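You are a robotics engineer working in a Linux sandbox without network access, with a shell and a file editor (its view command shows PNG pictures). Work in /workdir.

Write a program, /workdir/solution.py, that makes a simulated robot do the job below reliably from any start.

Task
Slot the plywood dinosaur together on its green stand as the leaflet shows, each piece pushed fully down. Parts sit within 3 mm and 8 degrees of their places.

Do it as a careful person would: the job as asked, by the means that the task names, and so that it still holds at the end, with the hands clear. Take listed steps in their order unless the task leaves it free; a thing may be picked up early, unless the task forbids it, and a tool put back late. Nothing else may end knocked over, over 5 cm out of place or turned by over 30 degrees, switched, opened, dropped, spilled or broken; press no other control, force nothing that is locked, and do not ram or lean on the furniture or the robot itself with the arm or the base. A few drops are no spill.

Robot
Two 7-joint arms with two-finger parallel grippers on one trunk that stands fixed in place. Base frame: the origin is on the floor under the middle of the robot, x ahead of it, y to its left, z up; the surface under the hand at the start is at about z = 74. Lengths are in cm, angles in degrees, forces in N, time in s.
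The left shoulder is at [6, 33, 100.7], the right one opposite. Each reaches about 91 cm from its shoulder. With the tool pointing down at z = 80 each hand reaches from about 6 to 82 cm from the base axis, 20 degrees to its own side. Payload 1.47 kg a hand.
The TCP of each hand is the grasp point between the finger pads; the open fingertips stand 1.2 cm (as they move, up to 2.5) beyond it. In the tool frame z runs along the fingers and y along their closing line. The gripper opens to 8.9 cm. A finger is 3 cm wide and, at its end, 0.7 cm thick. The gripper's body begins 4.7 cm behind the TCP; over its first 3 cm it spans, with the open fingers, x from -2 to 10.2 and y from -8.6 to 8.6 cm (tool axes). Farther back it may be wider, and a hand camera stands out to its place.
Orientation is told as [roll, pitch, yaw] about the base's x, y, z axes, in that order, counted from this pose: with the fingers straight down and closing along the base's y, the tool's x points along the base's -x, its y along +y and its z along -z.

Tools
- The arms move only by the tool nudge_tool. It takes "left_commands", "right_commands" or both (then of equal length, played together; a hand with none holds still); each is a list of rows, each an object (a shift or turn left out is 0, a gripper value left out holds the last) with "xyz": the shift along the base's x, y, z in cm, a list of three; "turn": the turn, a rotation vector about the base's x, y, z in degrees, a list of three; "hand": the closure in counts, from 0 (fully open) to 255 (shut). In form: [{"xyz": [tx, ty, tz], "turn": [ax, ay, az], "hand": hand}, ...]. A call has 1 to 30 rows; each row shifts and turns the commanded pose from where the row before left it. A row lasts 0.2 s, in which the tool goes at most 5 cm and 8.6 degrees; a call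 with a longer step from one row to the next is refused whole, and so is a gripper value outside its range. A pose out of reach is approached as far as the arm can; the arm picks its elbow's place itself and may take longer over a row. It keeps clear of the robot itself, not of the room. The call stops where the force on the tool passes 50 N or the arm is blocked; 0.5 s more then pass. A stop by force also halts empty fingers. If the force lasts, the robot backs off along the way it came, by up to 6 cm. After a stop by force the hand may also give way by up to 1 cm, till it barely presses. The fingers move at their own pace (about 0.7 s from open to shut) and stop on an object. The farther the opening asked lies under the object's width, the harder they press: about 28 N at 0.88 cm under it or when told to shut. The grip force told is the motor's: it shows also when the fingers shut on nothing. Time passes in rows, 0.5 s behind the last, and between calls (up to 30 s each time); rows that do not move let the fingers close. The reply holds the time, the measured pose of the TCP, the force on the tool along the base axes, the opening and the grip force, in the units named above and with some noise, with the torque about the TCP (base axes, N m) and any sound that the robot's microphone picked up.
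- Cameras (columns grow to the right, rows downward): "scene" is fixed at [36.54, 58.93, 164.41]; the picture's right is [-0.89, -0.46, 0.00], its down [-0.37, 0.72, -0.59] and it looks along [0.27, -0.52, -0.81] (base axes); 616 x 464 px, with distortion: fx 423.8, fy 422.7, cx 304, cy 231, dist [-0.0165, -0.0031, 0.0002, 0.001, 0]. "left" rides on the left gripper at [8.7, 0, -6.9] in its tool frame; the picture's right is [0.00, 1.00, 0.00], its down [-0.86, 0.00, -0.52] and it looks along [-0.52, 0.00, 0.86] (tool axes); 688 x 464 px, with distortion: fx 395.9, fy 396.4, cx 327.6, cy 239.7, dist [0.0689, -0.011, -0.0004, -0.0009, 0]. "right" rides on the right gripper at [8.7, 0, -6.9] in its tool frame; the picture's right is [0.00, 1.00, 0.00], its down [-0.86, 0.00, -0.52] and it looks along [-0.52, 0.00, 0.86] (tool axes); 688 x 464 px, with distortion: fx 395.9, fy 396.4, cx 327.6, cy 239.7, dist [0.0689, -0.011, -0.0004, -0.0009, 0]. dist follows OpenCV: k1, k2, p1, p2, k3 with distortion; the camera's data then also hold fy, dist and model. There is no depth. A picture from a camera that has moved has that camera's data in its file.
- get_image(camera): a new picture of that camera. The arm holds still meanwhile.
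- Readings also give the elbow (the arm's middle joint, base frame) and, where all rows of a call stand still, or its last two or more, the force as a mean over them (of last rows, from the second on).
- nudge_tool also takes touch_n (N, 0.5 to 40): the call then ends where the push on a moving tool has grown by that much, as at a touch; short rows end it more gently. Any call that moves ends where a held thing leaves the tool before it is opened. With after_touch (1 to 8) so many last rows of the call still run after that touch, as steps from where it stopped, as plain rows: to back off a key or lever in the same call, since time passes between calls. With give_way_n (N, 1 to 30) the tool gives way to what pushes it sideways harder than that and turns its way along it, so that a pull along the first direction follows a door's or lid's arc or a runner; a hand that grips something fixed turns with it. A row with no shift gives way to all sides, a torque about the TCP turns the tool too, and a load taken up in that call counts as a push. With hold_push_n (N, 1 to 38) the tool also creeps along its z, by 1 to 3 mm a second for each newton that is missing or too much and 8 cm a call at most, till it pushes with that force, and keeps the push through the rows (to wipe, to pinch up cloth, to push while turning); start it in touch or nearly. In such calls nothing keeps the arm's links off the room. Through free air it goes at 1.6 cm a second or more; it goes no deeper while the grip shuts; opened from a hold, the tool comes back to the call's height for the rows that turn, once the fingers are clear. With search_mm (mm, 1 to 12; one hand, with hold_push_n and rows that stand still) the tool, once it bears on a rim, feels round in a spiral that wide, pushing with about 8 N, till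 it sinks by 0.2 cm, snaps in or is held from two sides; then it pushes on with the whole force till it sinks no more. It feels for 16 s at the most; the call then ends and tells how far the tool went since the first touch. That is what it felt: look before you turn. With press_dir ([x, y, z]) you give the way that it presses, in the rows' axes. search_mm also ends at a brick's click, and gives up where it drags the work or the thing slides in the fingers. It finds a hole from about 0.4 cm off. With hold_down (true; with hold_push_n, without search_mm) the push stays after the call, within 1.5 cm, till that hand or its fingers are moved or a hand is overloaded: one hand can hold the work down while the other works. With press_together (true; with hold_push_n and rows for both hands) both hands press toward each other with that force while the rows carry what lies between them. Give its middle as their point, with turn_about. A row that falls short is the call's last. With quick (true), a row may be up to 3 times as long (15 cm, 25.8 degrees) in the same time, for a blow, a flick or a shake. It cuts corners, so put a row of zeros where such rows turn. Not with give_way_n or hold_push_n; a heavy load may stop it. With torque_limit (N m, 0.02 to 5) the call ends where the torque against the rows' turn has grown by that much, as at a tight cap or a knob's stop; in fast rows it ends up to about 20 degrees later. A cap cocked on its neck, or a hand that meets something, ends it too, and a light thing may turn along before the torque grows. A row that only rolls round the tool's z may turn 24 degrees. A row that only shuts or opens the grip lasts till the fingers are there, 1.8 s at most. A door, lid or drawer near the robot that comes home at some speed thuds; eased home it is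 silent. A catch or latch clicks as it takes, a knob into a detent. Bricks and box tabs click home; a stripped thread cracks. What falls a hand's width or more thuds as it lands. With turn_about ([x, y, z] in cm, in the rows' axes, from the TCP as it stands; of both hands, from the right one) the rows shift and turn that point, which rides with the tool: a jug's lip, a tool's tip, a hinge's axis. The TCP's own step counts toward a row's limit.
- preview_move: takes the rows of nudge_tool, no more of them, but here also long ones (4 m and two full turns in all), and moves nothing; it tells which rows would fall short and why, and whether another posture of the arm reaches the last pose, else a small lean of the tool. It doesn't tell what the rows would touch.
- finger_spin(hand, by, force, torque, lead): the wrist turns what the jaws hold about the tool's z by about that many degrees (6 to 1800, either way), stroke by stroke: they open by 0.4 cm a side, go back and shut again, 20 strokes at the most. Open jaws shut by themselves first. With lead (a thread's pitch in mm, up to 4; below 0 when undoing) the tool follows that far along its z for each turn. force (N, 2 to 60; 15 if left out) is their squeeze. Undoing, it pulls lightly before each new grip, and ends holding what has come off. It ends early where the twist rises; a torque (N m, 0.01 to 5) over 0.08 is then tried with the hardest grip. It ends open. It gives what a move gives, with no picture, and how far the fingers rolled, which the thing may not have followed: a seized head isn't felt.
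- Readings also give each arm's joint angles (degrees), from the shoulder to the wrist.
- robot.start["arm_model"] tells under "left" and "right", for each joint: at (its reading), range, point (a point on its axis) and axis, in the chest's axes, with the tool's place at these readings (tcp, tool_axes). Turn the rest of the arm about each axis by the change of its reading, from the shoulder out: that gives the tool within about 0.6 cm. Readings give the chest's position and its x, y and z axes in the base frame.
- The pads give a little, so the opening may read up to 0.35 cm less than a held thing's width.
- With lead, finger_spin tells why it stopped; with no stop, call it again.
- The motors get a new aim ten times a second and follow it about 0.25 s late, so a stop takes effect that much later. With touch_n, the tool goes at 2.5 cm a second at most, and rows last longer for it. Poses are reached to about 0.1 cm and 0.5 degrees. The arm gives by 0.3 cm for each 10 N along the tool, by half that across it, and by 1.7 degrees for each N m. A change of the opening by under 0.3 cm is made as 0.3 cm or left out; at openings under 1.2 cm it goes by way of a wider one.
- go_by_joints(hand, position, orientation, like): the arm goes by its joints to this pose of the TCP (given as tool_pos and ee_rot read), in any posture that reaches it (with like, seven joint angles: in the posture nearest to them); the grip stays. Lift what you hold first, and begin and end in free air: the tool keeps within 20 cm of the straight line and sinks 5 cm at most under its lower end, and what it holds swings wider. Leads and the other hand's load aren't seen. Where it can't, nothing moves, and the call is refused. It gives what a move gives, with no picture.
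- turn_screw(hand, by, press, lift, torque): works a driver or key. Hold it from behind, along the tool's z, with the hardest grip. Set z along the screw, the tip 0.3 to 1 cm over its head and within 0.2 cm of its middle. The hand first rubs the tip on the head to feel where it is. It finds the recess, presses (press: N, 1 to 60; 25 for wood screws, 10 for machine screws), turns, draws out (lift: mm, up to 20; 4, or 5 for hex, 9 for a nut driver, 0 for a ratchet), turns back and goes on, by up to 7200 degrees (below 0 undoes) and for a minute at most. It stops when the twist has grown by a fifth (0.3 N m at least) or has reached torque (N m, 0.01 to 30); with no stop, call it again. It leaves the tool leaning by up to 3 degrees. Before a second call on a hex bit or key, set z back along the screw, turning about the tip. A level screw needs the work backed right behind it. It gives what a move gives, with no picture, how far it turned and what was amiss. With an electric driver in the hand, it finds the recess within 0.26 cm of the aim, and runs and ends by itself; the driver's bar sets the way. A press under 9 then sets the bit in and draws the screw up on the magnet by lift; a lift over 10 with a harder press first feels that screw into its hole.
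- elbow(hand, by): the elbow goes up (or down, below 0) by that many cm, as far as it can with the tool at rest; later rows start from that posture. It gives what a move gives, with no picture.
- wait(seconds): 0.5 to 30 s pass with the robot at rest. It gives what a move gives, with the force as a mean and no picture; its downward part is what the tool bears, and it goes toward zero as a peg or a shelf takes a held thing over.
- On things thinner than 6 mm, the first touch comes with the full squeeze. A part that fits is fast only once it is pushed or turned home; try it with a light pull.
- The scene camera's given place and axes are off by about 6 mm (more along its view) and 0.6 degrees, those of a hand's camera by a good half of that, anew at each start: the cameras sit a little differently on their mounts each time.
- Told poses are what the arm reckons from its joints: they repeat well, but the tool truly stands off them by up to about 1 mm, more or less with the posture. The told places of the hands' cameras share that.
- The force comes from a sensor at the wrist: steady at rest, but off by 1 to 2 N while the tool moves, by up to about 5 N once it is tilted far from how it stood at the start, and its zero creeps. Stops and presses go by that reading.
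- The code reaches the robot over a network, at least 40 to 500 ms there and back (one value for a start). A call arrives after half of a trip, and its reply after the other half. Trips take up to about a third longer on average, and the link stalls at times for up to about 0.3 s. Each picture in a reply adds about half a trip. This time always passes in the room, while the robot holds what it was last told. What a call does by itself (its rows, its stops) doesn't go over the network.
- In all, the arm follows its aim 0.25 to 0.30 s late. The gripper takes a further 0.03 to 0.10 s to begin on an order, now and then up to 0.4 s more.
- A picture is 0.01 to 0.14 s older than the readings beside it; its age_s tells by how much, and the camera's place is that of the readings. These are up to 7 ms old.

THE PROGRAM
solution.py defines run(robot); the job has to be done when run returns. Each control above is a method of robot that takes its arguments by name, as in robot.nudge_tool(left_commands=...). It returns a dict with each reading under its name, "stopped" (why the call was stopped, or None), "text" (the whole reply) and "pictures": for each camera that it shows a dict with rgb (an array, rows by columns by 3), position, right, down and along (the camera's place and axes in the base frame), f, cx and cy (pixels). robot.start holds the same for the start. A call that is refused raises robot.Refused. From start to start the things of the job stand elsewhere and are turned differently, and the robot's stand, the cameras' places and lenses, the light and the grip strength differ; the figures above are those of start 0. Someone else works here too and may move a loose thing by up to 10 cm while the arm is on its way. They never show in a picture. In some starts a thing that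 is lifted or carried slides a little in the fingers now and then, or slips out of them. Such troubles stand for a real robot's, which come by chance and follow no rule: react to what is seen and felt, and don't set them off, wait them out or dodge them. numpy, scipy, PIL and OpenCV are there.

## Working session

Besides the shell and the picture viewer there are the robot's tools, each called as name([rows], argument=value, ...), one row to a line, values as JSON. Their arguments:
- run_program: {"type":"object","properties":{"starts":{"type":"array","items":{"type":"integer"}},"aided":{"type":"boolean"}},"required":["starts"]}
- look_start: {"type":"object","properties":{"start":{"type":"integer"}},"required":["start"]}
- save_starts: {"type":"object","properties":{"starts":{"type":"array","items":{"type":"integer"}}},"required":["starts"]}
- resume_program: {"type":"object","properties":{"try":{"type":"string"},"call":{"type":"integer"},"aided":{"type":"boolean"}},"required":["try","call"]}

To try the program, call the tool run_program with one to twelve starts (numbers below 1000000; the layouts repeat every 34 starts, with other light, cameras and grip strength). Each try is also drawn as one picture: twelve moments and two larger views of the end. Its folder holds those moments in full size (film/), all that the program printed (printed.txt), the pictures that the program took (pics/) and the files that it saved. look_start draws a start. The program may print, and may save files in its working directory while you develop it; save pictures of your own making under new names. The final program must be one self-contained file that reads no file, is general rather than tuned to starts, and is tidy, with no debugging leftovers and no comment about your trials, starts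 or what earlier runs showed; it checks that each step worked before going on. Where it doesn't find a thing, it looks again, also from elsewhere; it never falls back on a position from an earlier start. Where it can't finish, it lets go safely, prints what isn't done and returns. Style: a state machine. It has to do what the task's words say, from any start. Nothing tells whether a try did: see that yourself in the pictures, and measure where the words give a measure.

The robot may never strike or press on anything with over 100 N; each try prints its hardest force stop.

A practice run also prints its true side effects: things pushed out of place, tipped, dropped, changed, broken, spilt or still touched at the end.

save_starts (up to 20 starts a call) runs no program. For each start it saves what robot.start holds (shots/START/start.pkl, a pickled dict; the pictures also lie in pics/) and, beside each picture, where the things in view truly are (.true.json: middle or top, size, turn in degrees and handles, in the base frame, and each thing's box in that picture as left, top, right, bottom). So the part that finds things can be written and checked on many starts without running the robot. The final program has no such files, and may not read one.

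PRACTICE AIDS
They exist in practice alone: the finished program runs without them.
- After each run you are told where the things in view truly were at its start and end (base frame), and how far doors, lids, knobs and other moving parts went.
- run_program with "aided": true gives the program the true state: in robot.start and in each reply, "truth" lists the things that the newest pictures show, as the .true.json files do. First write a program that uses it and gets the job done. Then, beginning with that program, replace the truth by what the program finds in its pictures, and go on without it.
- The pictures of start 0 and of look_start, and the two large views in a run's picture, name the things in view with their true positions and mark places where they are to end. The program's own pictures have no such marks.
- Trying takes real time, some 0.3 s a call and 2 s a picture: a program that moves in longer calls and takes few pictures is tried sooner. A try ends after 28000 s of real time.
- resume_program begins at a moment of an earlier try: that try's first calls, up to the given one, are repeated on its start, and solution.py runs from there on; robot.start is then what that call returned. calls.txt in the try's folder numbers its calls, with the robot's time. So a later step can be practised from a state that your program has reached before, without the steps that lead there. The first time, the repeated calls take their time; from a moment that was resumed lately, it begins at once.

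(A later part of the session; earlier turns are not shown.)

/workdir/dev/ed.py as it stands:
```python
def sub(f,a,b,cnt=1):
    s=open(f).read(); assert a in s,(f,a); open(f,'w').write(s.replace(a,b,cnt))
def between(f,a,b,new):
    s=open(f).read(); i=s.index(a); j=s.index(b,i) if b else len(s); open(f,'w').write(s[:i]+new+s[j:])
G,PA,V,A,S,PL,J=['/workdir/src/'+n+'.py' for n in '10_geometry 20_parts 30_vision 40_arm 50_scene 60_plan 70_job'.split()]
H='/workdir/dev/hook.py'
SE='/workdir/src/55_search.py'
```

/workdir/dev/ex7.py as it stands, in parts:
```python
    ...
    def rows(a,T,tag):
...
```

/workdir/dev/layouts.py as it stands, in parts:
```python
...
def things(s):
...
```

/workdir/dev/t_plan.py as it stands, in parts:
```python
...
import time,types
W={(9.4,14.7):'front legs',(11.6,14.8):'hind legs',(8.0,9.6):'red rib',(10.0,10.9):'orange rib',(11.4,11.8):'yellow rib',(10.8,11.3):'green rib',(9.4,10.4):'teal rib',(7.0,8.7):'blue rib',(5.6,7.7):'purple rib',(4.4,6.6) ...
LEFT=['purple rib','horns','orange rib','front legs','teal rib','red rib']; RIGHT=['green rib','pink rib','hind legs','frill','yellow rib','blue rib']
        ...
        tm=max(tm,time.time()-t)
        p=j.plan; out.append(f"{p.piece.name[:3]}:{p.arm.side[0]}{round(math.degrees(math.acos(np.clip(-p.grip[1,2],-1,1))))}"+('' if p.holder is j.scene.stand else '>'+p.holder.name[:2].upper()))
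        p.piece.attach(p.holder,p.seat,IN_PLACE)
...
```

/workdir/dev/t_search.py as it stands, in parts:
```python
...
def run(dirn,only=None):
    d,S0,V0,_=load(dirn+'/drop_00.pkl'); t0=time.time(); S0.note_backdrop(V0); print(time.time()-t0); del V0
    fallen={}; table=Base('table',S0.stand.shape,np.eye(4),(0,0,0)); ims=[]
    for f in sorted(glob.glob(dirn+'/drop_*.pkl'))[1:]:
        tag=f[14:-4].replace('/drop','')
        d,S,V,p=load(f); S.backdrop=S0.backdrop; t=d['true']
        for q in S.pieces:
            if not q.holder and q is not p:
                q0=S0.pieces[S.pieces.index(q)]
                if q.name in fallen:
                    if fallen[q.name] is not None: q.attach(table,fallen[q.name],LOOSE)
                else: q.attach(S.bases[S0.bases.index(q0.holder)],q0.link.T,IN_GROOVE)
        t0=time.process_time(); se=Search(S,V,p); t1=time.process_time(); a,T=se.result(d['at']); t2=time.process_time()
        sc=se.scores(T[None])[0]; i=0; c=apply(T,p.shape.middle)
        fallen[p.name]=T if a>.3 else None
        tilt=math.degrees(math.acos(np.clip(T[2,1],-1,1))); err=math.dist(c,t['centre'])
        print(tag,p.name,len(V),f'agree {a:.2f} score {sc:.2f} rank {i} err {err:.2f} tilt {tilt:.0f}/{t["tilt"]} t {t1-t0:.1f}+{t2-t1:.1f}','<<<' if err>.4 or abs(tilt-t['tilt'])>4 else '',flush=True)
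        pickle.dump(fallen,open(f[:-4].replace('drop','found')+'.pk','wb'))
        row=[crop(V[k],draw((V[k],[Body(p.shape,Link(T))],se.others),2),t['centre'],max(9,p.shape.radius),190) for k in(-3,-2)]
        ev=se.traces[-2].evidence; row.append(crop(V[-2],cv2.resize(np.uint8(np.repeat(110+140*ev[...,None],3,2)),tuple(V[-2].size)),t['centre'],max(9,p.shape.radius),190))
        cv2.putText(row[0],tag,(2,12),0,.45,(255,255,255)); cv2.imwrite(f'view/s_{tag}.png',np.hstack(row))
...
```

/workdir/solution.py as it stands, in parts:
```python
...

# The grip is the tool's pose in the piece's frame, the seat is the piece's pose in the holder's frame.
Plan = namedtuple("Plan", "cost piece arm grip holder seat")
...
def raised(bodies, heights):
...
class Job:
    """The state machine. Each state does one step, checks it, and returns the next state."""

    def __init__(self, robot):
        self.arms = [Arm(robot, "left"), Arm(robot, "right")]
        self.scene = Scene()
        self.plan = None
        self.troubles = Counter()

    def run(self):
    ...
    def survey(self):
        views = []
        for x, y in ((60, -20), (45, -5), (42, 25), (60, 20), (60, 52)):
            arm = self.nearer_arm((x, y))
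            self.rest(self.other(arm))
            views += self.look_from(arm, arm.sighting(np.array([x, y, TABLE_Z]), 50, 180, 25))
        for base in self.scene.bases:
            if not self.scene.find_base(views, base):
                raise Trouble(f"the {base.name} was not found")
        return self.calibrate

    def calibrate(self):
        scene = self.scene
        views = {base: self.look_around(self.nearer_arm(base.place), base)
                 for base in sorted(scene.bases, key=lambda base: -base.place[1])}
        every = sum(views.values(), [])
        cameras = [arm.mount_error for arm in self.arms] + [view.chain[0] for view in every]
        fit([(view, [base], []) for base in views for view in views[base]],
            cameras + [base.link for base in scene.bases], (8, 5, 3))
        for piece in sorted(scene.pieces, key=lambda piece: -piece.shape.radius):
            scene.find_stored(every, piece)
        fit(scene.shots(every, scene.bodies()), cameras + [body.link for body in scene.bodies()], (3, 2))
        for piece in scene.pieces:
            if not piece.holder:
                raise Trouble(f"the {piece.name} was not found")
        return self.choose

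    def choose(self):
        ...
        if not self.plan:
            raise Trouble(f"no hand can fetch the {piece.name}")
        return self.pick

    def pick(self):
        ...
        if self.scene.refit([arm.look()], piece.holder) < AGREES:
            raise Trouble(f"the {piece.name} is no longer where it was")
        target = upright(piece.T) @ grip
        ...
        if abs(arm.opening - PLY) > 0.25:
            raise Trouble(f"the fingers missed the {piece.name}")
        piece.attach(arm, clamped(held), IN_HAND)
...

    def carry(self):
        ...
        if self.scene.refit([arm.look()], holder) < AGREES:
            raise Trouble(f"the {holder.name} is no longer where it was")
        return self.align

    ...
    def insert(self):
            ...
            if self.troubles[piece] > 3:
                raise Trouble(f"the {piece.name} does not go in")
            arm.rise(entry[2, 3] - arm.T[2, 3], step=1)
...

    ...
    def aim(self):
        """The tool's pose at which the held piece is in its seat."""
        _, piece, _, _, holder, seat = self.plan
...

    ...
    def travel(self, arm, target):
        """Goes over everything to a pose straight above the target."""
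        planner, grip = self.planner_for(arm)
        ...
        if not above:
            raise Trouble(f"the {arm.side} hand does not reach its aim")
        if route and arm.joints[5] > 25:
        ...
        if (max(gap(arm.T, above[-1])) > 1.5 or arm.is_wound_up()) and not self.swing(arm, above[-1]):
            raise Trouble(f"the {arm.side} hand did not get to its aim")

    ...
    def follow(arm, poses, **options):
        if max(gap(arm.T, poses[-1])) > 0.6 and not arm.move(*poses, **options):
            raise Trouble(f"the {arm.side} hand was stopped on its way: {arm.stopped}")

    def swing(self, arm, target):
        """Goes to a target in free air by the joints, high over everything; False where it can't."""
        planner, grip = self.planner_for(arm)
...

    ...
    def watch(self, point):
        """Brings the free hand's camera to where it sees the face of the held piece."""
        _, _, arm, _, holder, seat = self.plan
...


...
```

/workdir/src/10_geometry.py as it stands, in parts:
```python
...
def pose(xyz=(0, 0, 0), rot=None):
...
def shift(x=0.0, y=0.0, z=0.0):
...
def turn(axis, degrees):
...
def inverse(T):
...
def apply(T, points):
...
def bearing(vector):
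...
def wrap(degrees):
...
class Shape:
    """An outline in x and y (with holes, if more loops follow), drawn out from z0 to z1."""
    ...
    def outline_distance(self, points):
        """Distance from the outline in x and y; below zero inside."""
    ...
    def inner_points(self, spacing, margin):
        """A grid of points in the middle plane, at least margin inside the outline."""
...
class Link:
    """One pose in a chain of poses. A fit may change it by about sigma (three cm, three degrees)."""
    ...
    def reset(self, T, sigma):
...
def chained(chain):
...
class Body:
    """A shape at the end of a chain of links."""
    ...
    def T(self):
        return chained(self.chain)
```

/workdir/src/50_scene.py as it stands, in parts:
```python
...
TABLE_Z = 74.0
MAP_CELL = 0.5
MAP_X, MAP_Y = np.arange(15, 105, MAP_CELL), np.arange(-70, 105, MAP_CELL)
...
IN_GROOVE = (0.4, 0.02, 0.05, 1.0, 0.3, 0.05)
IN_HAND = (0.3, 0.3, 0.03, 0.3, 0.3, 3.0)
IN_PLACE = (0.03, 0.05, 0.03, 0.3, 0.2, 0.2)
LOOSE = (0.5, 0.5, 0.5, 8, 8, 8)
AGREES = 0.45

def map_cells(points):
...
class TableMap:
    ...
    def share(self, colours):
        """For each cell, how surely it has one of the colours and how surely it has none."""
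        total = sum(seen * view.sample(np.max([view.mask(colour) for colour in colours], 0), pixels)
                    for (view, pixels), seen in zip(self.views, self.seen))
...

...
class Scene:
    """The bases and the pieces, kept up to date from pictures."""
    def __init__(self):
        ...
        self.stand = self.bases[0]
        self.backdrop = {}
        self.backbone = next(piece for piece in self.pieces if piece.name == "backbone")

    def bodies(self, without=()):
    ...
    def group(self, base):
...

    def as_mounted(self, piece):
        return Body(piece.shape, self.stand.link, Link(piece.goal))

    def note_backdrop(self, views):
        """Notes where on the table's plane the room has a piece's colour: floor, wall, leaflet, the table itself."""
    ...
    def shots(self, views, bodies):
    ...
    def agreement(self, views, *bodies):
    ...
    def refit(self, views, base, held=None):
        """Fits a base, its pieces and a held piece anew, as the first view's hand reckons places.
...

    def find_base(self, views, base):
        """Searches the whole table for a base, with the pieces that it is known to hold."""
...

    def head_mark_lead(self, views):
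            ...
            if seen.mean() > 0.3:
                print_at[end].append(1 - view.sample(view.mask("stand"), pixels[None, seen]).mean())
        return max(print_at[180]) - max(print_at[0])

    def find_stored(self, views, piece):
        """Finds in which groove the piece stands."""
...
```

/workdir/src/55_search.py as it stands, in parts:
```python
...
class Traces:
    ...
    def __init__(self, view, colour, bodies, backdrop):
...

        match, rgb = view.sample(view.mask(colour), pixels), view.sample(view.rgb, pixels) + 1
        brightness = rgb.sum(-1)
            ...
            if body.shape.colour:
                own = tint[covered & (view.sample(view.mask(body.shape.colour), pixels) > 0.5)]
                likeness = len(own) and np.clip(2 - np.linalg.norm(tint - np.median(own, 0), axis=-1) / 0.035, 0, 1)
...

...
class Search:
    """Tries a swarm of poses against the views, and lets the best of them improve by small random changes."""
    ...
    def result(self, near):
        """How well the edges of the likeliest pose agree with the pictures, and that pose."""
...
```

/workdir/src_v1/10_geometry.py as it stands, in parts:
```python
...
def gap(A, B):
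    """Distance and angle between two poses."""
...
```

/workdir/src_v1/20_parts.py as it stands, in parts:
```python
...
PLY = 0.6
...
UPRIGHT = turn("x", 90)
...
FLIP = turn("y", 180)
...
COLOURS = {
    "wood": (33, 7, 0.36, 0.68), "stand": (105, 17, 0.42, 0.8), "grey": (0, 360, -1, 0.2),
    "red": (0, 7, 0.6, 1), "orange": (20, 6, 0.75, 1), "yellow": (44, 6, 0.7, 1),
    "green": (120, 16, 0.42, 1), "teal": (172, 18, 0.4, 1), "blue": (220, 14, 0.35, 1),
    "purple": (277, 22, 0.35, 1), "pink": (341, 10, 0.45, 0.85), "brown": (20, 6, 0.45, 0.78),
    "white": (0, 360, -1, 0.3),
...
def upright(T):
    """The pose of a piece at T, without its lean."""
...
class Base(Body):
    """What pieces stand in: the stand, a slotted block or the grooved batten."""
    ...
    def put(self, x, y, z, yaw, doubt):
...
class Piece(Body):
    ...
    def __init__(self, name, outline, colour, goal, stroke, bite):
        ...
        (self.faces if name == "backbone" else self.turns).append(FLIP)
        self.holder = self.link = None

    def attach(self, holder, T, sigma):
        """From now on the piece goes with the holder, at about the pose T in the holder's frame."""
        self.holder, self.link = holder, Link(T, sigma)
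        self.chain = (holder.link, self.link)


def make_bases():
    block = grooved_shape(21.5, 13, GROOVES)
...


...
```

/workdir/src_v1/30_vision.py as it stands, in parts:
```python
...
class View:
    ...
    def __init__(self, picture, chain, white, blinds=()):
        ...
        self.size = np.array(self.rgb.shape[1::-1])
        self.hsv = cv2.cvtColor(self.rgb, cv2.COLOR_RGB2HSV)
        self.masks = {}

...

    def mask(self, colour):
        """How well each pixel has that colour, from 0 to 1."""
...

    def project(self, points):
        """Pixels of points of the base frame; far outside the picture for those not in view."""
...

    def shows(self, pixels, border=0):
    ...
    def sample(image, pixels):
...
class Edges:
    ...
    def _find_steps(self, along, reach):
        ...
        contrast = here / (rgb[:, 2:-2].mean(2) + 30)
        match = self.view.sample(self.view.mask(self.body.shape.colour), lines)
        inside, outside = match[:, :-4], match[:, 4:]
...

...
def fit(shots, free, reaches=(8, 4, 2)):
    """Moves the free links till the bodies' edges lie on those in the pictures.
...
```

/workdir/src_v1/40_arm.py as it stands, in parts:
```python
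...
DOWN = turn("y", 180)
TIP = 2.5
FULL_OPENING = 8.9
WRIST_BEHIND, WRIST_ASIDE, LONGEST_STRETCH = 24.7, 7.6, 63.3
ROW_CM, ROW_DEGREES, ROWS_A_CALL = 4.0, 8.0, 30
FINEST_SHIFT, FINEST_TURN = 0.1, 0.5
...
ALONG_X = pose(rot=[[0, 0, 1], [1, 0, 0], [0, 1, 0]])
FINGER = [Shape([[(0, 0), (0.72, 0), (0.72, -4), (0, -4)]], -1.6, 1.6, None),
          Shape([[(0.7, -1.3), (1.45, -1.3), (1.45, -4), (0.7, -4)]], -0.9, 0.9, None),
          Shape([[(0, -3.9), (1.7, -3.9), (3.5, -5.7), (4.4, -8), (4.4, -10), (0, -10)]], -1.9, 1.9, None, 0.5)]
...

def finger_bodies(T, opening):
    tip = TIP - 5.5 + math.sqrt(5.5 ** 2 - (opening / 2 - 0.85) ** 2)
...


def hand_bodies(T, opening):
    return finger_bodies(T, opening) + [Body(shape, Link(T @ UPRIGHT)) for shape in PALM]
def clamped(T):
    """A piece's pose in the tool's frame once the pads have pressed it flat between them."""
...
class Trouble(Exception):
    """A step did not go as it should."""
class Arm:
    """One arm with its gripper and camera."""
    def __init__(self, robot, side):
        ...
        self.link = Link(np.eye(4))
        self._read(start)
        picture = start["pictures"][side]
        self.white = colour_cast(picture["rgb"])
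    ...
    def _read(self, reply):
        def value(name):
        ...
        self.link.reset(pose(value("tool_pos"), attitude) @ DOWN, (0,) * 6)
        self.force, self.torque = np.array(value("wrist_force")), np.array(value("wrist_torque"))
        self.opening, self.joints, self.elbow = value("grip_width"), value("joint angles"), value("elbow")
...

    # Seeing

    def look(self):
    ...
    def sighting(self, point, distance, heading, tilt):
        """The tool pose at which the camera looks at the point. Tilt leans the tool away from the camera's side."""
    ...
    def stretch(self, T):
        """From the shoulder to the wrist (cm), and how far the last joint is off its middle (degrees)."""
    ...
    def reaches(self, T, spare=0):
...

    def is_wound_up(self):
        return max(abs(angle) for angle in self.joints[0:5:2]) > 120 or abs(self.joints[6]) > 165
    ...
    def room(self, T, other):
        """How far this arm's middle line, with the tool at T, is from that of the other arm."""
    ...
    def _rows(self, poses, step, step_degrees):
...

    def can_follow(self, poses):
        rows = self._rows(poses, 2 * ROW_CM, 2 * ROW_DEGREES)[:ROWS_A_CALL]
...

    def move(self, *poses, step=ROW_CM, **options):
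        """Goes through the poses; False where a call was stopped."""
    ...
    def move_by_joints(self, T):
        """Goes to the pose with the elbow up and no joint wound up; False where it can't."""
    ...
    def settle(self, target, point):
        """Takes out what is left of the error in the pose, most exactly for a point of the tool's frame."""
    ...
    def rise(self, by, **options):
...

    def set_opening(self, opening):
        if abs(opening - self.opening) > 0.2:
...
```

```bash
cd /workdir && python3 - <<'E'
exec(open('/workdir/dev/ed.py').read())
# ---- vision: lighter masks
between(V,'        self.hsv =','        self.masks','')
between(V,'    def mask(self','    def project(','''    def match(self, colour, pixels):
        """How well the pixels have that colour, from 0 to 1."""
        if colour not in self.masks:
            hue, tolerance, least, most = COLOURS[colour]
            h, s, v = cv2.split(cv2.cvtColor(self.rgb, cv2.COLOR_RGB2HSV))
            fits = np.clip(2 - np.abs(wrap(h - hue)) / tolerance, 0, 1)
            fits *= np.clip(1 + np.minimum(s - least, most - s) / 0.12, 0, 1)
            self.masks[colour] = np.uint8(255 * fits * np.clip(v / 10 - 1, 0, 1))
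        return self.sample(self.masks[colour], pixels) / np.float32(255)

''')
sub(V,'self.view.sample(self.view.mask(self.body.shape.colour), lines)','self.view.match(self.body.shape.colour, lines)')
sub(S,'view.sample(np.max([view.mask(colour) for colour in colours], 0), pixels)','np.max([view.match(colour, pixels) for colour in colours], 0)')
sub(S,'view.sample(view.mask("stand"), pixels[None, seen])','view.match("stand", pixels[None, seen])')
sub(SE,'view.sample(view.mask(colour), pixels)','view.match(colour, pixels)')
sub(SE,'view.sample(view.mask(body.shape.colour), pixels)','view.match(body.shape.colour, pixels)')
# ---- arm
between(A,'def finger_bodies','def hand_bodies','''def tip_length(opening):
    """How far the fingertips stand beyond the TCP."""
    return TIP - 5.5 + math.sqrt(5.5 ** 2 - (opening / 2 - 0.85) ** 2)


def finger_bodies(T, opening):
    return [Body(shape, Link(T @ turn("z", side) @ shift(0, opening / 2, tip_length(opening)) @ ALONG_X))
            for side in (0, 180) for shape in FINGER]


''')
sub(A,'''        self._read(start)
''','''        self.holding = False
        self._read(start)
''')
between(A,'        self.force, self.torque','    # Seeing','''        self.force, self.opening, self.joints = np.array(value("wrist_force")), value("grip_width"), value("joint angles")
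        self.stopped = reply["stopped"]
        if self.holding and (self.opening < PLY / 2 or "left the tool" in str(self.stopped)):
            self.holding = False
            raise Trouble(f"the piece slipped out of the {self.side} hand")

''')
sub(A,'''    def is_wound_up(self):''','''    def strain(self, T):
        length, roll = self.stretch(T)
        return (max(0, length - 56) / 6) ** 2 + (roll / 120) ** 2

    def is_wound_up(self):''')
between(A,'    def can_follow','    def move(self','''    def _preview(self, rows):
        return self.robot.preview_move(**{f"{self.side}_commands": rows[:ROWS_A_CALL]})["text"]

    def can_follow(self, poses):
        return "fall short" not in self._preview(self._rows(poses, 2 * ROW_CM, 2 * ROW_DEGREES))

    def has_posture_for(self, T):
        return "no clear posture" not in self._preview(self._rows([T], 2 * ROW_CM, 2 * ROW_DEGREES))

''')
sub(A,'''    def set_opening(self, opening):''','''    def advance(self, by, **options):
        return self.move(self.T @ shift(z=by), **options)

    # Gripping

    def set_opening(self, opening):''')
open(A,'a').write('''
    def grasp(self, width):
        """Shuts the fingers; False unless they stop on something of about that width."""
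        self.set_opening(0)
        self.holding = abs(self.opening - width) < 0.4 * width
        return self.holding

    def let_go(self, opening):
        self.holding = False
        self.set_opening(opening)
''')
# ---- parts
sub(PA,'''        self.holder = self.link = None
''','''        self.holder = self.link = self.last_seen = None
''')
sub(PA,'''def make_bases():''','''    def lose(self):
        self.holder, self.last_seen = None, self.middle


def make_bases():''')
sub(PA,'''self.link)


    def lose''','''self.link)

    def lose''')
sub(G,'''        return chained(self.chain)
''','''        return chained(self.chain)

    @property
    def middle(self):
        return apply(self.T, self.shape.middle)
''')
# ---- scene
sub(S,'''        self.backdrop = {}
''','''        self.table = Base("table", None, np.eye(4), None)
        self.backdrop = {}
''')
sub(S,'''    def as_mounted(self''','''    def unmounted(self):
        return [piece for piece in self.pieces if piece.holder is not self.stand]

    def note_found(self, piece, T):
        """Books a piece that was found at T as mounted or as lying loose."""
        for way in piece.turns:
            off, askew = gap(T @ way, self.as_mounted(piece).T)
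            if off < 0.25 and askew < 4:
                return piece.attach(self.stand, piece.goal, IN_PLACE)
        return piece.attach(self.table, T, AT_REST)

    def as_mounted(self''')
sub(S,'LOOSE =','AT_REST = (0.15, 0.15, 0.15, 0.7, 0.7, 0.7)\nLOOSE =')
sub(S,'''    def find_base(self''','''    def find_in_hand(self, views, piece):
        """Fits a piece that is held by its faces and may have slid or turned between the pads."""
        held, options = piece.link.T, []
        for slide, angle in itertools.product((0, 0.7, 1.4, 2.1, 2.8), (0, -8, 8, -18, 18)):
            piece.link.reset(turn("y", angle) @ held @ shift(y=-slide), IN_HAND)
            fit(self.shots(views, [piece]), [piece.link], (10, 5, 2))
            options.append((min(self.agreement([view], piece) for view in views), piece.link.T))
            if options[-1][0] > 0.75:
                break
        piece.link.reset(clamped(max(options, key=lambda option: option[0])[1]), IN_HAND)

    def find_base(self''')
E
cat > src/58_grips.py <<'E'


# ---------------------------------------------------------------- grips

APPROACH_OPENING, RELEASE_OPENING = 1.6, 1.25
HALF_FINGER = 1.5

# T is the tool's pose in the piece's frame; the fingers come with the opening and stop at the width.
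Grip = namedtuple("Grip", "cost T width opening", defaults=(PLY, APPROACH_OPENING))


def by_cost(options):
    return sorted(options, key=lambda option: option[0])


def top_grips(piece):
    """Ways to hold a piece by its faces in the middle of its top."""
    asides = (0, -2.8, 2.8) if piece.name == "backbone" else (0,)
    for way, tilt, less, aside in itertools.product((np.eye(4), FLIP), range(-20, 51, 5), (0, 0.3, 0.6, 0.8, 1), asides):
        cost = (abs(tilt - 10) / 15) ** 2 + 3 * less + abs(aside) / 2
        pinch = shift(aside, piece.shape.high[1] - piece.bite + less + 1)
        yield Grip(cost, pinch @ way @ turn("z", tilt) @ UPRIGHT @ shift(z=1 - TIP))


def face_grips(piece):
    """Ways to hold a piece by its faces from any side: best where much is pinched, near its middle."""
    inner = piece.shape.inner_points(0.25, 0)
    for angle in range(0, 360, 15):
        points = apply(turn("z", -angle), inner)
        for aside, bite in itertools.product(np.arange(points[:, 0].min(), points[:, 0].max(), 0.8), (3.2, 2.0)):
            strip = points[np.abs(points[:, 0] - aside) < HALF_FINGER]
            tip = strip[:, 1].max() - bite
            pinched = strip[strip[:, 1] > tip]
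            area = piece.shape.area * len(pinched) / len(points)
            if area > 2:
                cost = 10 / area + math.dist(pinched.mean(0), points.mean(0)) / 3
                for way in (np.eye(4), FLIP):
                    yield Grip(cost, turn("z", angle) @ shift(aside, tip) @ way @ UPRIGHT @ shift(z=-TIP))


def edge_grips(piece):
    """Ways to pinch a lying piece between two opposite edges, with the fingers' ends or with their corners."""
    shape = piece.shape
    rim = shape.normals_a[:, 2] > 0
    points, normals = shape.points[rim] * (1, 1, 0), shape.normals_b[rim]
    middle = shape.inner_points(0.25, 0).mean(0)
    for point, normal in zip(points, normals):
        widths = np.linalg.norm(points - point, axis=1) + 1e-9
        axes = (points - point) / widths[:, None]
        squareness = np.minimum(-axes @ normal, np.sum(axes * normals, 1)) * (widths > 1) * (widths < FULL_OPENING - 0.8)
        best = squareness.argmax()
        slant, width, axis = math.degrees(math.acos(min(1, squareness[best]))), widths[best], axes[best]
        if slant > 22:
            continue
        cost = (slant / 10) ** 2 + abs(np.cross(middle - point, axis)[2]) / 3 + max(0, width - 7) + 1 / width
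        between = pose(point + axis * width / 2) @ turn("z", bearing(axis) - 90)
        for face, end, side, (tilt, aside) in itertools.product(
                (np.eye(4), FLIP), (0, 180), (1, -1), ((0, 0.2), (0, 1.1), (20, 1.4), (35, 1.5), (50, 1.5))):
            T = (between @ face @ turn("z", end) @ shift(z=PLY / 2) @ turn("y", -side * tilt)
                 @ shift(-side * aside, 0, -tip_length(width)))
            yield Grip(cost + tilt / 40, T, width, min(width + 1.2, FULL_OPENING))


def is_from_above(grip):
    """Whether a piece held so can be stood upright."""
    return abs(grip.T[2, 1]) > 0.95 and grip.T[1, 2] < -0.55


def is_centred(grip, piece):
    """Whether a piece held so can be pushed into its slot without turning in the fingers."""
    return is_from_above(grip) and abs(apply(grip.T, (0, 0, TIP - 1))[0]) < 2 + piece.shape.radius / 8
E
cat > src/60_plan.py <<'E'


# ---------------------------------------------------------------- planning

HEADROOM, LEEWAY, SAG, STANDOFF = 3.0, 2.0, 6.0, 5.0
HAND_CLOUD = np.vstack([apply(body.T, body.shape.points[::4]) for body in hand_bodies(np.eye(4), APPROACH_OPENING)])

# The seat is the piece's pose in the holder's frame.
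Plan = namedtuple("Plan", "cost piece arm grip holder seat")


def clearance(these, those):
    """About the least distance between two sets of bodies, up to Shape.BORDER."""
    least = Shape.BORDER
    for a, b in itertools.product(these, those):
        a_in_b = inverse(b.T) @ a.T
        if math.dist(apply(a_in_b, a.shape.middle), b.shape.middle) < a.shape.radius + b.shape.radius + least:
            least = min(least, b.shape.distance(apply(a_in_b, a.shape.points)).min(),
                        a.shape.distance(apply(inverse(a_in_b), b.shape.points)).min())
    return least


def is_clear(these, those, margin):
    """Whether two sets of bodies are more than the margin apart."""
    those = [(body.shape, inverse(body.T)) for body in those]
    for body in these:
        a, T = body.shape, body.T
        for b, to_b in those:
            a_in_b = to_b @ T
            if b.box_distance(apply(a_in_b, a.middle)) < a.radius + margin and (
                    b.is_near(apply(a_in_b, a.points), margin) or a.is_near(apply(inverse(a_in_b), b.points), margin)):
                return False
    return True


def swept(bodies, distances, direction=(0, 0, 1)):
    return [Body(body.shape, Link(pose(np.multiply(direction, by)) @ body.T)) for by in distances for body in bodies]


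class Planner:
    """Finds grips and ways for one piece, or for an empty hand, among all the other things."""

    def __init__(self, scene, arms, piece=None):
        self.scene, self.arms, self.piece = scene, arms, piece
        self.obstacles = scene.bodies(without=[piece, *(other for other in scene.pieces if other.holder in arms)])
        heights = np.full((len(MAP_Y), len(MAP_X)), TABLE_Z + scene.stand.size[2], np.float32)
        for body in self.obstacles:
            points = apply(body.T, body.shape.points)
            np.maximum.at(heights, map_cells(points), points[:, 2])
        self.heights = cv2.dilate(heights, np.ones((2 * round(LEEWAY / MAP_CELL) + 1,) * 2))

    # Ways

    def _cloud(self, grip):
        if grip is None:
            return HAND_CLOUD
        return np.vstack([HAND_CLOUD, apply(inverse(grip.T), self.piece.shape.points[::3])])

    def route(self, arm, start, target, grip=None):
        """Poses from over the start to over the target, clear of what stands below; None if there is no such way.
        A piece is carried low. An empty hand stays over the tallest thing where it reaches that high."""
        cloud, way = self._cloud(grip), arm.way(start, target)
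        needs = np.array([(self.heights[map_cells(points)] - points[:, 2]).max() for points in (apply(T, cloud) for T in way)])
        needs = cv2.dilate(needs[None], np.ones((1, 3)))[0]
        needs = np.minimum(np.maximum.accumulate(needs), np.maximum.accumulate(needs[::-1])[::-1])
        poses = []
        for T, need in zip(way, needs):
            wish = need if grip else max(need, self.heights.max() - apply(T, cloud)[:, 2].min())
            lifts = np.maximum(np.linspace(wish + HEADROOM, need + HEADROOM / 3, 8), 0)
            poses.append(next(filter(arm.reaches, (shift(z=lift) @ T for lift in lifts)), None))
            if poses[-1] is None:
                return None
        return poses

    def lift_for_swing(self, T, grip=None):
        """How much higher the tool has to be to begin or end a move by joints."""
        return max(0, self.heights.max() + SAG - apply(T, self._cloud(grip))[:, 2].min())

    def aloft(self, arm, T, grip=None):
        T = shift(z=self.lift_for_swing(T, grip)) @ T
        inward = (arm.shoulder - T[:3, 3]) * (1, 1, 0)
        nearer = (pose(inward * share) @ T for share in np.arange(0, 0.5, 0.01))
        return next((T for T in nearer if arm.stretch(T)[0] < LONGEST_STRETCH - 1), T)

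    # Standing a piece in a slot or groove

    def is_free(self, T, opening, also_clear_of=()):
        """Whether the hand can come straight down to the pose T, and leave it."""
        return is_clear(swept(hand_bodies(T, opening), (0, 1.5, 3.5)), [*self.obstacles, *also_clear_of], 0.2)

    def transfer(self, holds, source, holder, seat, also_clear_of=()):
        """The best of the holds (arm and grip) to bring the piece to its seat with.
        Source is the pose at which the piece has to be picked up first, if it has to."""
        def ends(plan):
            return [T @ plan.grip.T for T in (source, holder.link.T @ plan.seat) if T is not None]

        plans = [Plan(grip.cost, self.piece, arm, grip, holder, seat @ way) for arm, grip in holds for way in self.piece.turns]
        plans = [plan._replace(cost=plan.cost + sum(map(plan.arm.strain, ends(plan))))
                 for plan in plans if all(map(plan.arm.reaches, ends(plan)))]
        for plan in by_cost(plans):
            *starts, end = ends(plan)
            if (self.is_free(end, RELEASE_OPENING, also_clear_of) and all(self.is_free(T, APPROACH_OPENING) for T in starts)
                    and self.route(plan.arm, ends(plan)[0], end, plan.grip)):
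                return plan
        return None

    def top_holds(self):
        return list(itertools.product(self.arms, top_grips(self.piece)))

    def direct(self, holds, source=None):
        holds = [(arm, grip) for arm, grip in holds if is_centred(grip, self.piece)]
        return self.transfer(holds, source, self.scene.stand, self.piece.goal)

    def relay(self, holds, source=None):
        """A way to stand the piece in a free groove, from which it can go onto the dinosaur."""
        holds = [(arm, grip) for arm, grip in holds if is_from_above(grip)]
        backbone = [self.scene.as_mounted(self.scene.backbone)]
        options = []
        for base, seat in self.scene.parking_places(self.piece):
            way_in = swept([Body(self.piece.shape, base.link, Link(seat))], (2, 6, 10))
            if holds and is_clear(way_in, backbone, 2) and is_clear(way_in, self.obstacles, 0.5):
                first = self.transfer(holds, source, base, seat, backbone)
                second = first and self.direct(self.top_holds(), base.link.T @ seat)
                if second:
                    options.append(first._replace(cost=first.cost + second.cost))
        return next(iter(by_cost(options)), None)

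    def in_the_way(self):
        """Waiting pieces that could not be lifted out once this piece is mounted."""
        mounted = [self.scene.as_mounted(self.piece)]
        for other in self.scene.unmounted():
            fingers = finger_bodies(other.T @ by_cost(top_grips(other))[0].T, APPROACH_OPENING)
            if other is not self.piece and not is_clear(swept([other], (0, 4, 8)) + fingers, mounted, 0.8):
                yield other

    # Taking up a loose piece and passing it to the other hand

    def rescues(self, tried):
        """Arm, grip and the way out for the piece as it lies, the best first; last those near what was tried."""
        piece, options = self.piece, []
        knob = (0, piece.shape.high[1] - 1, 0)
        farthest = max(apply(body.T, body.shape.points)[:, 0].max() for body in self.scene.bodies())
        for extra, grips in ((0, top_grips), (1, face_grips), (3, edge_grips)):
            for grip in grips(piece):
                T = piece.T @ grip.T
                lean = math.degrees(math.acos(np.clip(-T[2, 2], -1, 1)))
                for arm in self.arms:
                    if lean < 65 and arm.reaches(T, spare=0.5):
                        camera = apply(T, (11, 0, -7))
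                        beyond_known = max(0, camera[0] - farthest - (camera[2] - TABLE_Z) / 3)
                        on_knob = not is_centred(grip, piece) and math.dist(apply(grip.T, (0, 0, TIP)), knob) < 3.5
                        repeats = sum(off < 2 and askew < 30 for off, askew in (gap(T, other) for other in tried))
                        cost = grip.cost + extra + (lean / 35) ** 2 + arm.strain(T) + beyond_known / 2
                        options.append((cost + 2 * on_knob + 3 * repeats, arm, grip))
        for _, arm, grip in by_cost(options):
            way_out = self._way_out(arm, grip) if self._can_get_at(arm, grip) else None
            if way_out is not None:
                yield arm, grip, way_out

    def _can_get_at(self, arm, grip):
        T = self.piece.T @ grip.T @ shift(z=tip_length(grip.width) - tip_length(grip.opening))
        hand, before = hand_bodies(T @ shift(z=-0.4), grip.opening), T @ shift(z=-STANDOFF)
        way_in = swept(hand, (0, 2), -T[:3, 2]) + swept(hand_bodies(before, grip.opening), (0, 3, 7))
        return (min(apply(body.T, body.shape.points)[:, 2].min() for body in hand) > TABLE_Z + 0.1
                and is_clear(hand_bodies(T, grip.opening), [self.piece], 0.3)
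                and is_clear(way_in, self.obstacles, 0.15) and self.route(arm, before, before))

    def _way_out(self, arm, grip):
        """A shift that frees the piece from whatever it lies under or sticks in, so that it can be raised."""
        T = self.piece.T @ grip.T
        back, upward = -T[:3, 2], np.array([0, 0, 1])
        own_top = [(self.piece.T[:3, 1], 4)] * bool(self.piece.T[2, 1] > 0.6)
        sideways = [(turn("z", bearing(back) + angle)[:3, 0] + 0.3 * upward, length)
                    for length in (5, 10) for angle in (0, 45, -45, 90, -90, 135, -135, 180)]
        moving = [self.piece, *hand_bodies(T, grip.width)]
        for direction, length in [*own_top, (upward, 3), (back, 5), *sideways]:
            out = pose(direction * length) @ T
            way = swept(moving, np.arange(1, length), direction) + swept(swept(moving, [length], direction), range(0, 14, 2))
            if arm.reaches(out) and is_clear(way, self.obstacles, -0.15) and self.route(arm, out, out, grip):
                return direction * length
        return None

    def second_grip(self, giver, taker):
        """How the other hand takes the held piece: so that it can mount it, or else so that its top is free."""
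        piece = self.piece
        there = hand_bodies(giver.T, giver.opening) + swept(hand_bodies(giver.T, giver.opening + 1), (0, 3), -giver.T[:3, 2])

        def fits(grip):
            T = piece.T @ grip.T
            return is_clear(swept(hand_bodies(T, grip.opening + 0.6), (0, 2, 5), -T[:3, 2]), there, 0.4)

        for grip in by_cost([*top_grips(piece), *face_grips(piece)]):
            if is_centred(grip, piece) and fits(grip) and self.direct([(taker, grip)]):
                return grip
        top = hand_bodies(by_cost(top_grips(piece))[0].T, APPROACH_OPENING)
        return next((grip for grip in by_cost(face_grips(piece))
                     if abs(grip.T[1, 2]) < 0.6 and is_clear(hand_bodies(grip.T, grip.opening), top, 0.6) and fits(grip)), None)

    def meetings(self, giver, taker, grip):
        """Poses of the piece, high over the table, at which both hands reach it with ease."""
        held = Grip(0, inverse(self.piece.link.T))
        between = (giver.shoulder + taker.shoulder) / 2
        place = shift(between[0] + 48, between[1] + 4, TABLE_Z)
        options = []
        for attitude in Rotation.from_quat(np.random.default_rng(0).normal(size=(3000, 4))).as_matrix():
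            T = place @ pose(rot=attitude) @ pose(-self.piece.shape.middle)
            cost = sum(3 * math.dist((T @ hold.T)[:3, 2], (0.3, -0.65 * arm.sign, -0.7)) ** 2
                       for arm, hold in ((giver, held), (taker, grip)))
            options.append((cost, T))
        meetings = []
        for cost, T in by_cost(options)[:150]:
            T = shift(z=max(self.lift_for_swing(T @ hold.T, hold) for hold in (held, grip))) @ T
            if giver.reaches(T @ held.T, 2) and all(taker.reaches(T @ grip.T @ shift(z=z), 2) for z in (0, -12)):
                meetings.append((cost + giver.strain(T @ held.T) + taker.strain(T @ grip.T), T))
        return [T for _, T in by_cost(meetings)]
E
python3 - <<'E'
exec(open('/workdir/dev/ed.py').read())
open('dev/ed.py','a').write("GR='/workdir/src/58_grips.py'\n")
between(PL,'def clearance(','def is_clear(','')
between(G,'    def distance(self','    def inner_points','''    def box_distance(self, points):
        return (np.abs(points - self.middle) - (self.high - self.middle)).max(-1)

    def is_near(self, points, margin):
        """Whether any of the points is within the margin (up to BORDER) of the solid."""
        points = points[self.box_distance(points) < margin]
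        return len(points) > 0 and self.outline_distance(points).min() < margin

''')
between(S,'    def find_stored',None,'''    def find_stored(self, views, piece):
        """Finds in which groove the piece stands."""
        options = []
        for base, seat in self.parking_places(piece):
            piece.attach(base, seat, IN_GROOVE)
            fit(self.shots(views, [piece]), [piece.link], (5, 2))
            options.append((self.agreement(views, piece), base, piece.link.T))
        score, base, T = max(options, key=lambda option: option[0])
        piece.attach(base, T, IN_GROOVE)
        if score < AGREES:
            piece.lose()

    def parking_places(self, piece):
        """The free seats that the grooves offer to the piece."""
        for base in self.bases:
            if base.name == "batten" or piece is not self.backbone:
                offsets = range(-14, 15, 7) if base.name == "batten" and piece is not self.backbone else [0]
                for groove, offset, way in itertools.product(base.grooves, offsets, piece.faces):
                    if all(abs((inverse(groove) @ other.link.T)[2, 3]) > 1
                           for other in self.group(base)[1:] if other is not piece):
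                        yield base, groove @ way @ shift(offset - piece.shape.middle[0])
''')
E
cat > src/70_job.py <<'E'


# ---------------------------------------------------------------- the job

HOVER = 3.0
SURVEY_POINTS = ((60, -20), (45, -5), (42, 25), (60, 20), (60, 52))
MOST_SETBACKS = 8


class Job:
    """The state machine. Each state does one step, checks it, and returns the next state."""

    def __init__(self, robot):
        self.robot = robot
        self.arms = [Arm(robot, "left"), Arm(robot, "right")]
        self.scene = Scene()
        self.plan = None
        self.views, self.tried = [], []
        self.setbacks = self.jams = 0

    def run(self):
        state = self.get_ready
        while state:
            try:
                state = state()
            except (Trouble, self.robot.Refused) as trouble:
                state = self.recover(trouble)

    def recover(self, trouble):
        print(f"Setback: {trouble}.")
        self.setbacks += 1
        for piece in self.scene.pieces:
            if piece.holder in self.arms and not piece.holder.holding:
                piece.lose()
        if self.setbacks <= MOST_SETBACKS:
            return self.withdraw
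        return self.set_down if self.setbacks <= MOST_SETBACKS + 2 else self.report

    # States that find things

    def get_ready(self):
        for arm in self.arms:
            arm.rise(max(0.5, self.resting(arm)[2, 3] - arm.T[2, 3]))
            self.rest(arm)
        return self.survey

    def withdraw(self):
        for arm in self.arms:
            if not arm.holding and gap(arm.T, self.resting(arm))[0] > 2:
                arm.set_opening(min(max(arm.opening + 0.4, RELEASE_OPENING), FULL_OPENING))
                arm.advance(-STANDOFF, step=1.5)
        return self.survey

    def survey(self):
        scene, self.views = self.scene, []
        for x, y in SURVEY_POINTS:
            self.views += self.look_at(np.array([x, y, TABLE_Z]), 50, [(180, 25), (None, 60)])
        for base in scene.bases:
            if not (base.found and scene.agreement(self.views, base) > 0.6 or scene.find_base(self.views, base) or base.found):
                raise Trouble(f"the {base.name} was not found")
        return self.take_stock

    def take_stock(self):
        """Looks closely at each base: for the cameras' mounts, the bases' places and the pieces on them."""
        scene = self.scene
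        views = {base: self.look_around(apply(base.link.T, (0, 0, 4)))
                 for base in sorted(scene.bases, key=lambda base: -base.place[1])}
        close = sum(views.values(), [])
        self.views += close
        cameras = [arm.mount_error for arm in self.arms] + [view.chain[0] for view in close]
        fit([shot for base in views for shot in scene.shots(views[base], [base])],
            cameras + [base.link for base in scene.bases], (8, 5, 3))
        for piece in sorted(scene.pieces, key=lambda piece: -piece.shape.radius):
            if not piece.link:
                scene.find_stored(close, piece)
        resting = scene.bodies(without=[self.load()])
        fit(scene.shots(close, resting), cameras + [body.link for body in resting], (3, 2))
        if not scene.backdrop:
            scene.note_backdrop(self.views)
        if not self.load():
            scene.forget_missing(self.views, scene.pieces)
        return self.choose

    def search(self):
        scene = self.scene
        piece = next(piece for piece in scene.pieces if not piece.holder)
        _, T = Search(scene, self.views, piece).result(piece.last_seen)
        point = apply(T, piece.shape.middle)
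        views = self.look_around(point)
        if len(views) < 3:
            views += [view for view in self.views if view.shows(view.project(point))]
        score, T = Search(scene, views, piece).result(point)
        if score < AGREES + 0.1:
            raise Trouble(f"the {piece.name} was not found")
        scene.note_found(piece, T)
        return self.choose

    # States that decide

    def choose(self):
        scene = self.scene
        if self.load():
            return self.choose_seat
        if any(not piece.holder for piece in scene.pieces):
            return self.search
        if scene.group(scene.table)[1:]:
            return self.gather
        if not scene.unmounted():
            return self.inspect
        piece = scene.unmounted()[0]
        planner = Planner(scene, self.arms, piece)
        clearing = (Planner(scene, self.arms, other) for other in planner.in_the_way())
        self.plan = (next(filter(None, (other.relay(other.top_holds(), other.piece.T) for other in clearing)), None)
                     or planner.direct(planner.top_holds(), piece.T) or planner.relay(planner.top_holds(), piece.T))
        if not self.plan:
            raise Trouble(f"no hand can fetch the {piece.name}")
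        return self.pick

    def choose_seat(self):
        """A held piece goes onto the dinosaur, or else into a groove or the other hand for a new grip."""
        piece = self.load()
        planner, grip = self.planner_for(piece.holder)
        holds = [(piece.holder, grip)]
        is_due = piece is self.scene.unmounted()[0] and self.jams < 3
        self.plan = is_due and planner.direct(holds) or planner.relay(holds)
        return self.carry if self.plan else self.hand_over

    # States that take hold of a piece

    def pick(self):
        _, piece, arm, grip, _, _ = self.plan
        self.rest(self.other(arm))
        self.travel(arm, piece.T @ grip.T)
        arm.set_opening(grip.opening)
        if self.scene.refit([arm.look()], piece.holder) < AGREES:
            raise Trouble(f"the {piece.name} is no longer where it was")
        target = upright(piece.T) @ grip.T
        self.come_down(arm, target)
        arm.settle(target, (0, 0, 0))
        self.take(arm, piece, upright(piece.T), grip)
        if not arm.rise(2, touch_n=10):
            raise Trouble(f"the {piece.name} sticks in its groove")
        return self.carry

    def gather(self):
        scene = self.scene
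        piece = scene.group(scene.table)[1]
        for arm in self.arms:
            self.rest(arm)
        rescues = itertools.islice(Planner(scene, self.arms, piece).rescues(self.tried), 30)
        for arm, grip, way_out in rescues:
            if arm.has_posture_for(piece.T @ grip.T):
                break
        else:
            raise Trouble(f"no hand can get at the {piece.name}")
        self.tried.append(piece.T @ grip.T)
        self.travel(arm, piece.T @ grip.T @ shift(z=-STANDOFF))
        arm.set_opening(grip.opening)
        self.come_down(arm, piece.T @ grip.T @ shift(z=-STANDOFF))
        scene.refit_piece([arm.look()], piece)
        lengthening = tip_length(grip.width) - tip_length(grip.opening)
        target = piece.T @ grip.T @ shift(z=lengthening)
        arm.settle(target @ shift(z=-STANDOFF), (0, 0, STANDOFF))
        arm.move(target @ shift(z=0.6 * (grip.width > PLY)), step=0.25, touch_n=3)
        if (inverse(arm.T) @ target)[2, 3] > 0.4:
            raise Trouble(f"the fingers met something beside the {piece.name}")
        if lengthening > FINEST_SHIFT:
            arm.advance(-lengthening)
        self.take(arm, piece, piece.T, grip)
        if not arm.move(pose(way_out) @ arm.T, touch_n=8):
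            arm.move(target, touch_n=3)
            arm.let_go(grip.opening)
            raise Trouble(f"the {piece.name} is caught")
        return self.choose

    def hand_over(self):
        scene, piece = self.scene, self.load()
        giver, taker = piece.holder, self.other(piece.holder)
        planner, held = self.planner_for(giver)
        grip = planner.second_grip(giver, taker)
        if not grip:
            raise Trouble(f"the {piece.name} offers no grip to the other hand")
        taker.set_opening(FULL_OPENING)
        for T in planner.meetings(giver, taker, grip)[:24:3]:
            self.rest(taker)
            if self.swing(giver, T @ held.T) and self.swing(taker, T @ grip.T @ shift(z=-12)):
                if taker.can_follow([T @ grip.T]):
                    break
        else:
            raise Trouble("the hands cannot meet")
        piece.link.reset(piece.link.T, LOOSE)
        for standoff in (STANDOFF, 0):
            if scene.refit_piece([taker.look(), giver.look()], piece) < AGREES:
                raise Trouble(f"the {piece.name} is not seen in the hand")
            taker.set_opening(grip.opening + 0.6)
            target = piece.T @ grip.T @ shift(z=-standoff)
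            if not taker.move(target @ shift(z=1 - STANDOFF), target, touch_n=5):
                raise Trouble(f"the {taker.side} hand ran into the {piece.name}")
            taker.settle(target, (0, 0, 0))
        self.take(taker, piece, piece.T, grip)
        giver.let_go(min(giver.opening + 1, FULL_OPENING))
        giver.advance(-2 * STANDOFF, step=1.5)
        self.rest(giver)
        return self.choose

    # States that put a piece in its seat

    def carry(self):
        _, _, arm, _, holder, _ = self.plan
        self.rest(self.other(arm))
        self.travel(arm, shift(z=self.stroke() + HOVER) @ self.aim())
        if self.scene.refit([arm.look()], holder) < AGREES:
            raise Trouble(f"the {holder.name} is no longer where it was")
        return self.align

    def align(self):
        _, piece, arm, _, holder, seat = self.plan
        hover = shift(z=self.stroke() + HOVER)
        self.come_down(arm, hover @ self.aim())
        watcher = self.watch(apply(hover @ holder.link.T @ seat, (0, 1, 0)))
        views = [arm.look(), watcher.look()]
        self.scene.refit(views, holder)
        self.scene.find_in_hand(views, piece)
        if self.scene.refit(views, holder, held=piece) < AGREES:
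            raise Trouble(f"the {holder.name} is no longer where it was")
        if self.scene.agreement(views, piece) < AGREES:
            raise Trouble(f"the {piece.name} is not seen in the hand")
        return self.insert

    def insert(self):
        _, piece, arm, _, holder, seat = self.plan
        target = self.aim()
        entry = shift(z=self.stroke() + 0.5) @ target
        arm.move(entry, step=1)
        arm.settle(entry, apply(piece.link.T, (0, 1, 0)))
        lined_up = arm.T

        def short():
            return arm.T[2, 3] - target[2, 3]

        arm.rise(-short() - 1, step=0.3, touch_n=5)
        for aside in (0, 0.12, -0.12, 0.24, -0.24):
            if 0.25 < short() < self.stroke() - 0.8:
                if aside:
                    sideways = pose(aside * (holder.link.T @ seat)[:3, 0])
                    arm.move(shift(z=arm.T[2, 3] - lined_up[2, 3] + 0.3) @ sideways @ lined_up)
                arm.rise(-short() - 1, step=0.3, touch_n=11)
        if short() < 0.25:
            return self.release
        self.jams += 1
        arm.rise(self.stroke() + HOVER - short(), step=1)
        if self.jams % 3 == 0:
            raise Trouble(f"the {piece.name} does not go in")
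        return self.align

    def release(self):
        _, piece, arm, _, holder, seat = self.plan
        scene = self.scene
        arm.let_go(RELEASE_OPENING)
        piece.attach(holder, seat, IN_PLACE if holder is scene.stand else IN_GROOVE)
        arm.rise(piece.bite + 3, step=1)
        views = [arm.look(), self.other(arm).look()]
        scene.refit(views, holder)
        if scene.forget_missing(views, [piece]):
            raise Trouble(f"the {piece.name} is not seen in its seat")
        if holder is scene.stand:
            self.setbacks, self.tried = 0, []
        return self.choose

    # States that end the job

    def inspect(self):
        scene = self.scene
        views = self.look_around(apply(scene.stand.T, (0, 0, 10)))
        if scene.refit(views, scene.stand) < AGREES:
            raise Trouble("the stand is no longer where it was")
        if scene.forget_missing(views, scene.pieces):
            raise Trouble("not every piece is seen in its place")
        return self.set_down

    def set_down(self):
        """Lays what a hand still holds on the clearest spot between the bases, and takes both hands away."""
        piece = self.load()
        if piece:
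            arm = piece.holder
            planner, _ = self.planner_for(arm)
            self.rest(self.other(arm))
            self.travel(arm, pose(planner.clearest_spot(arm), self.resting(arm)[:3, :3]))
            arm.rise(TABLE_Z - arm.T[2, 3], touch_n=3)
            arm.let_go(min(arm.opening + 1.5, FULL_OPENING))
            piece.lose()
        for arm in self.arms:
            self.rest(arm)
        return self.report

    def report(self):
        undone = ", ".join(piece.name for piece in self.scene.unmounted())
        print(f"Not mounted: {undone}." if undone else "All pieces are mounted.")

    # Helpers

    def other(self, arm):
        return self.arms[arm is self.arms[0]]

    def load(self):
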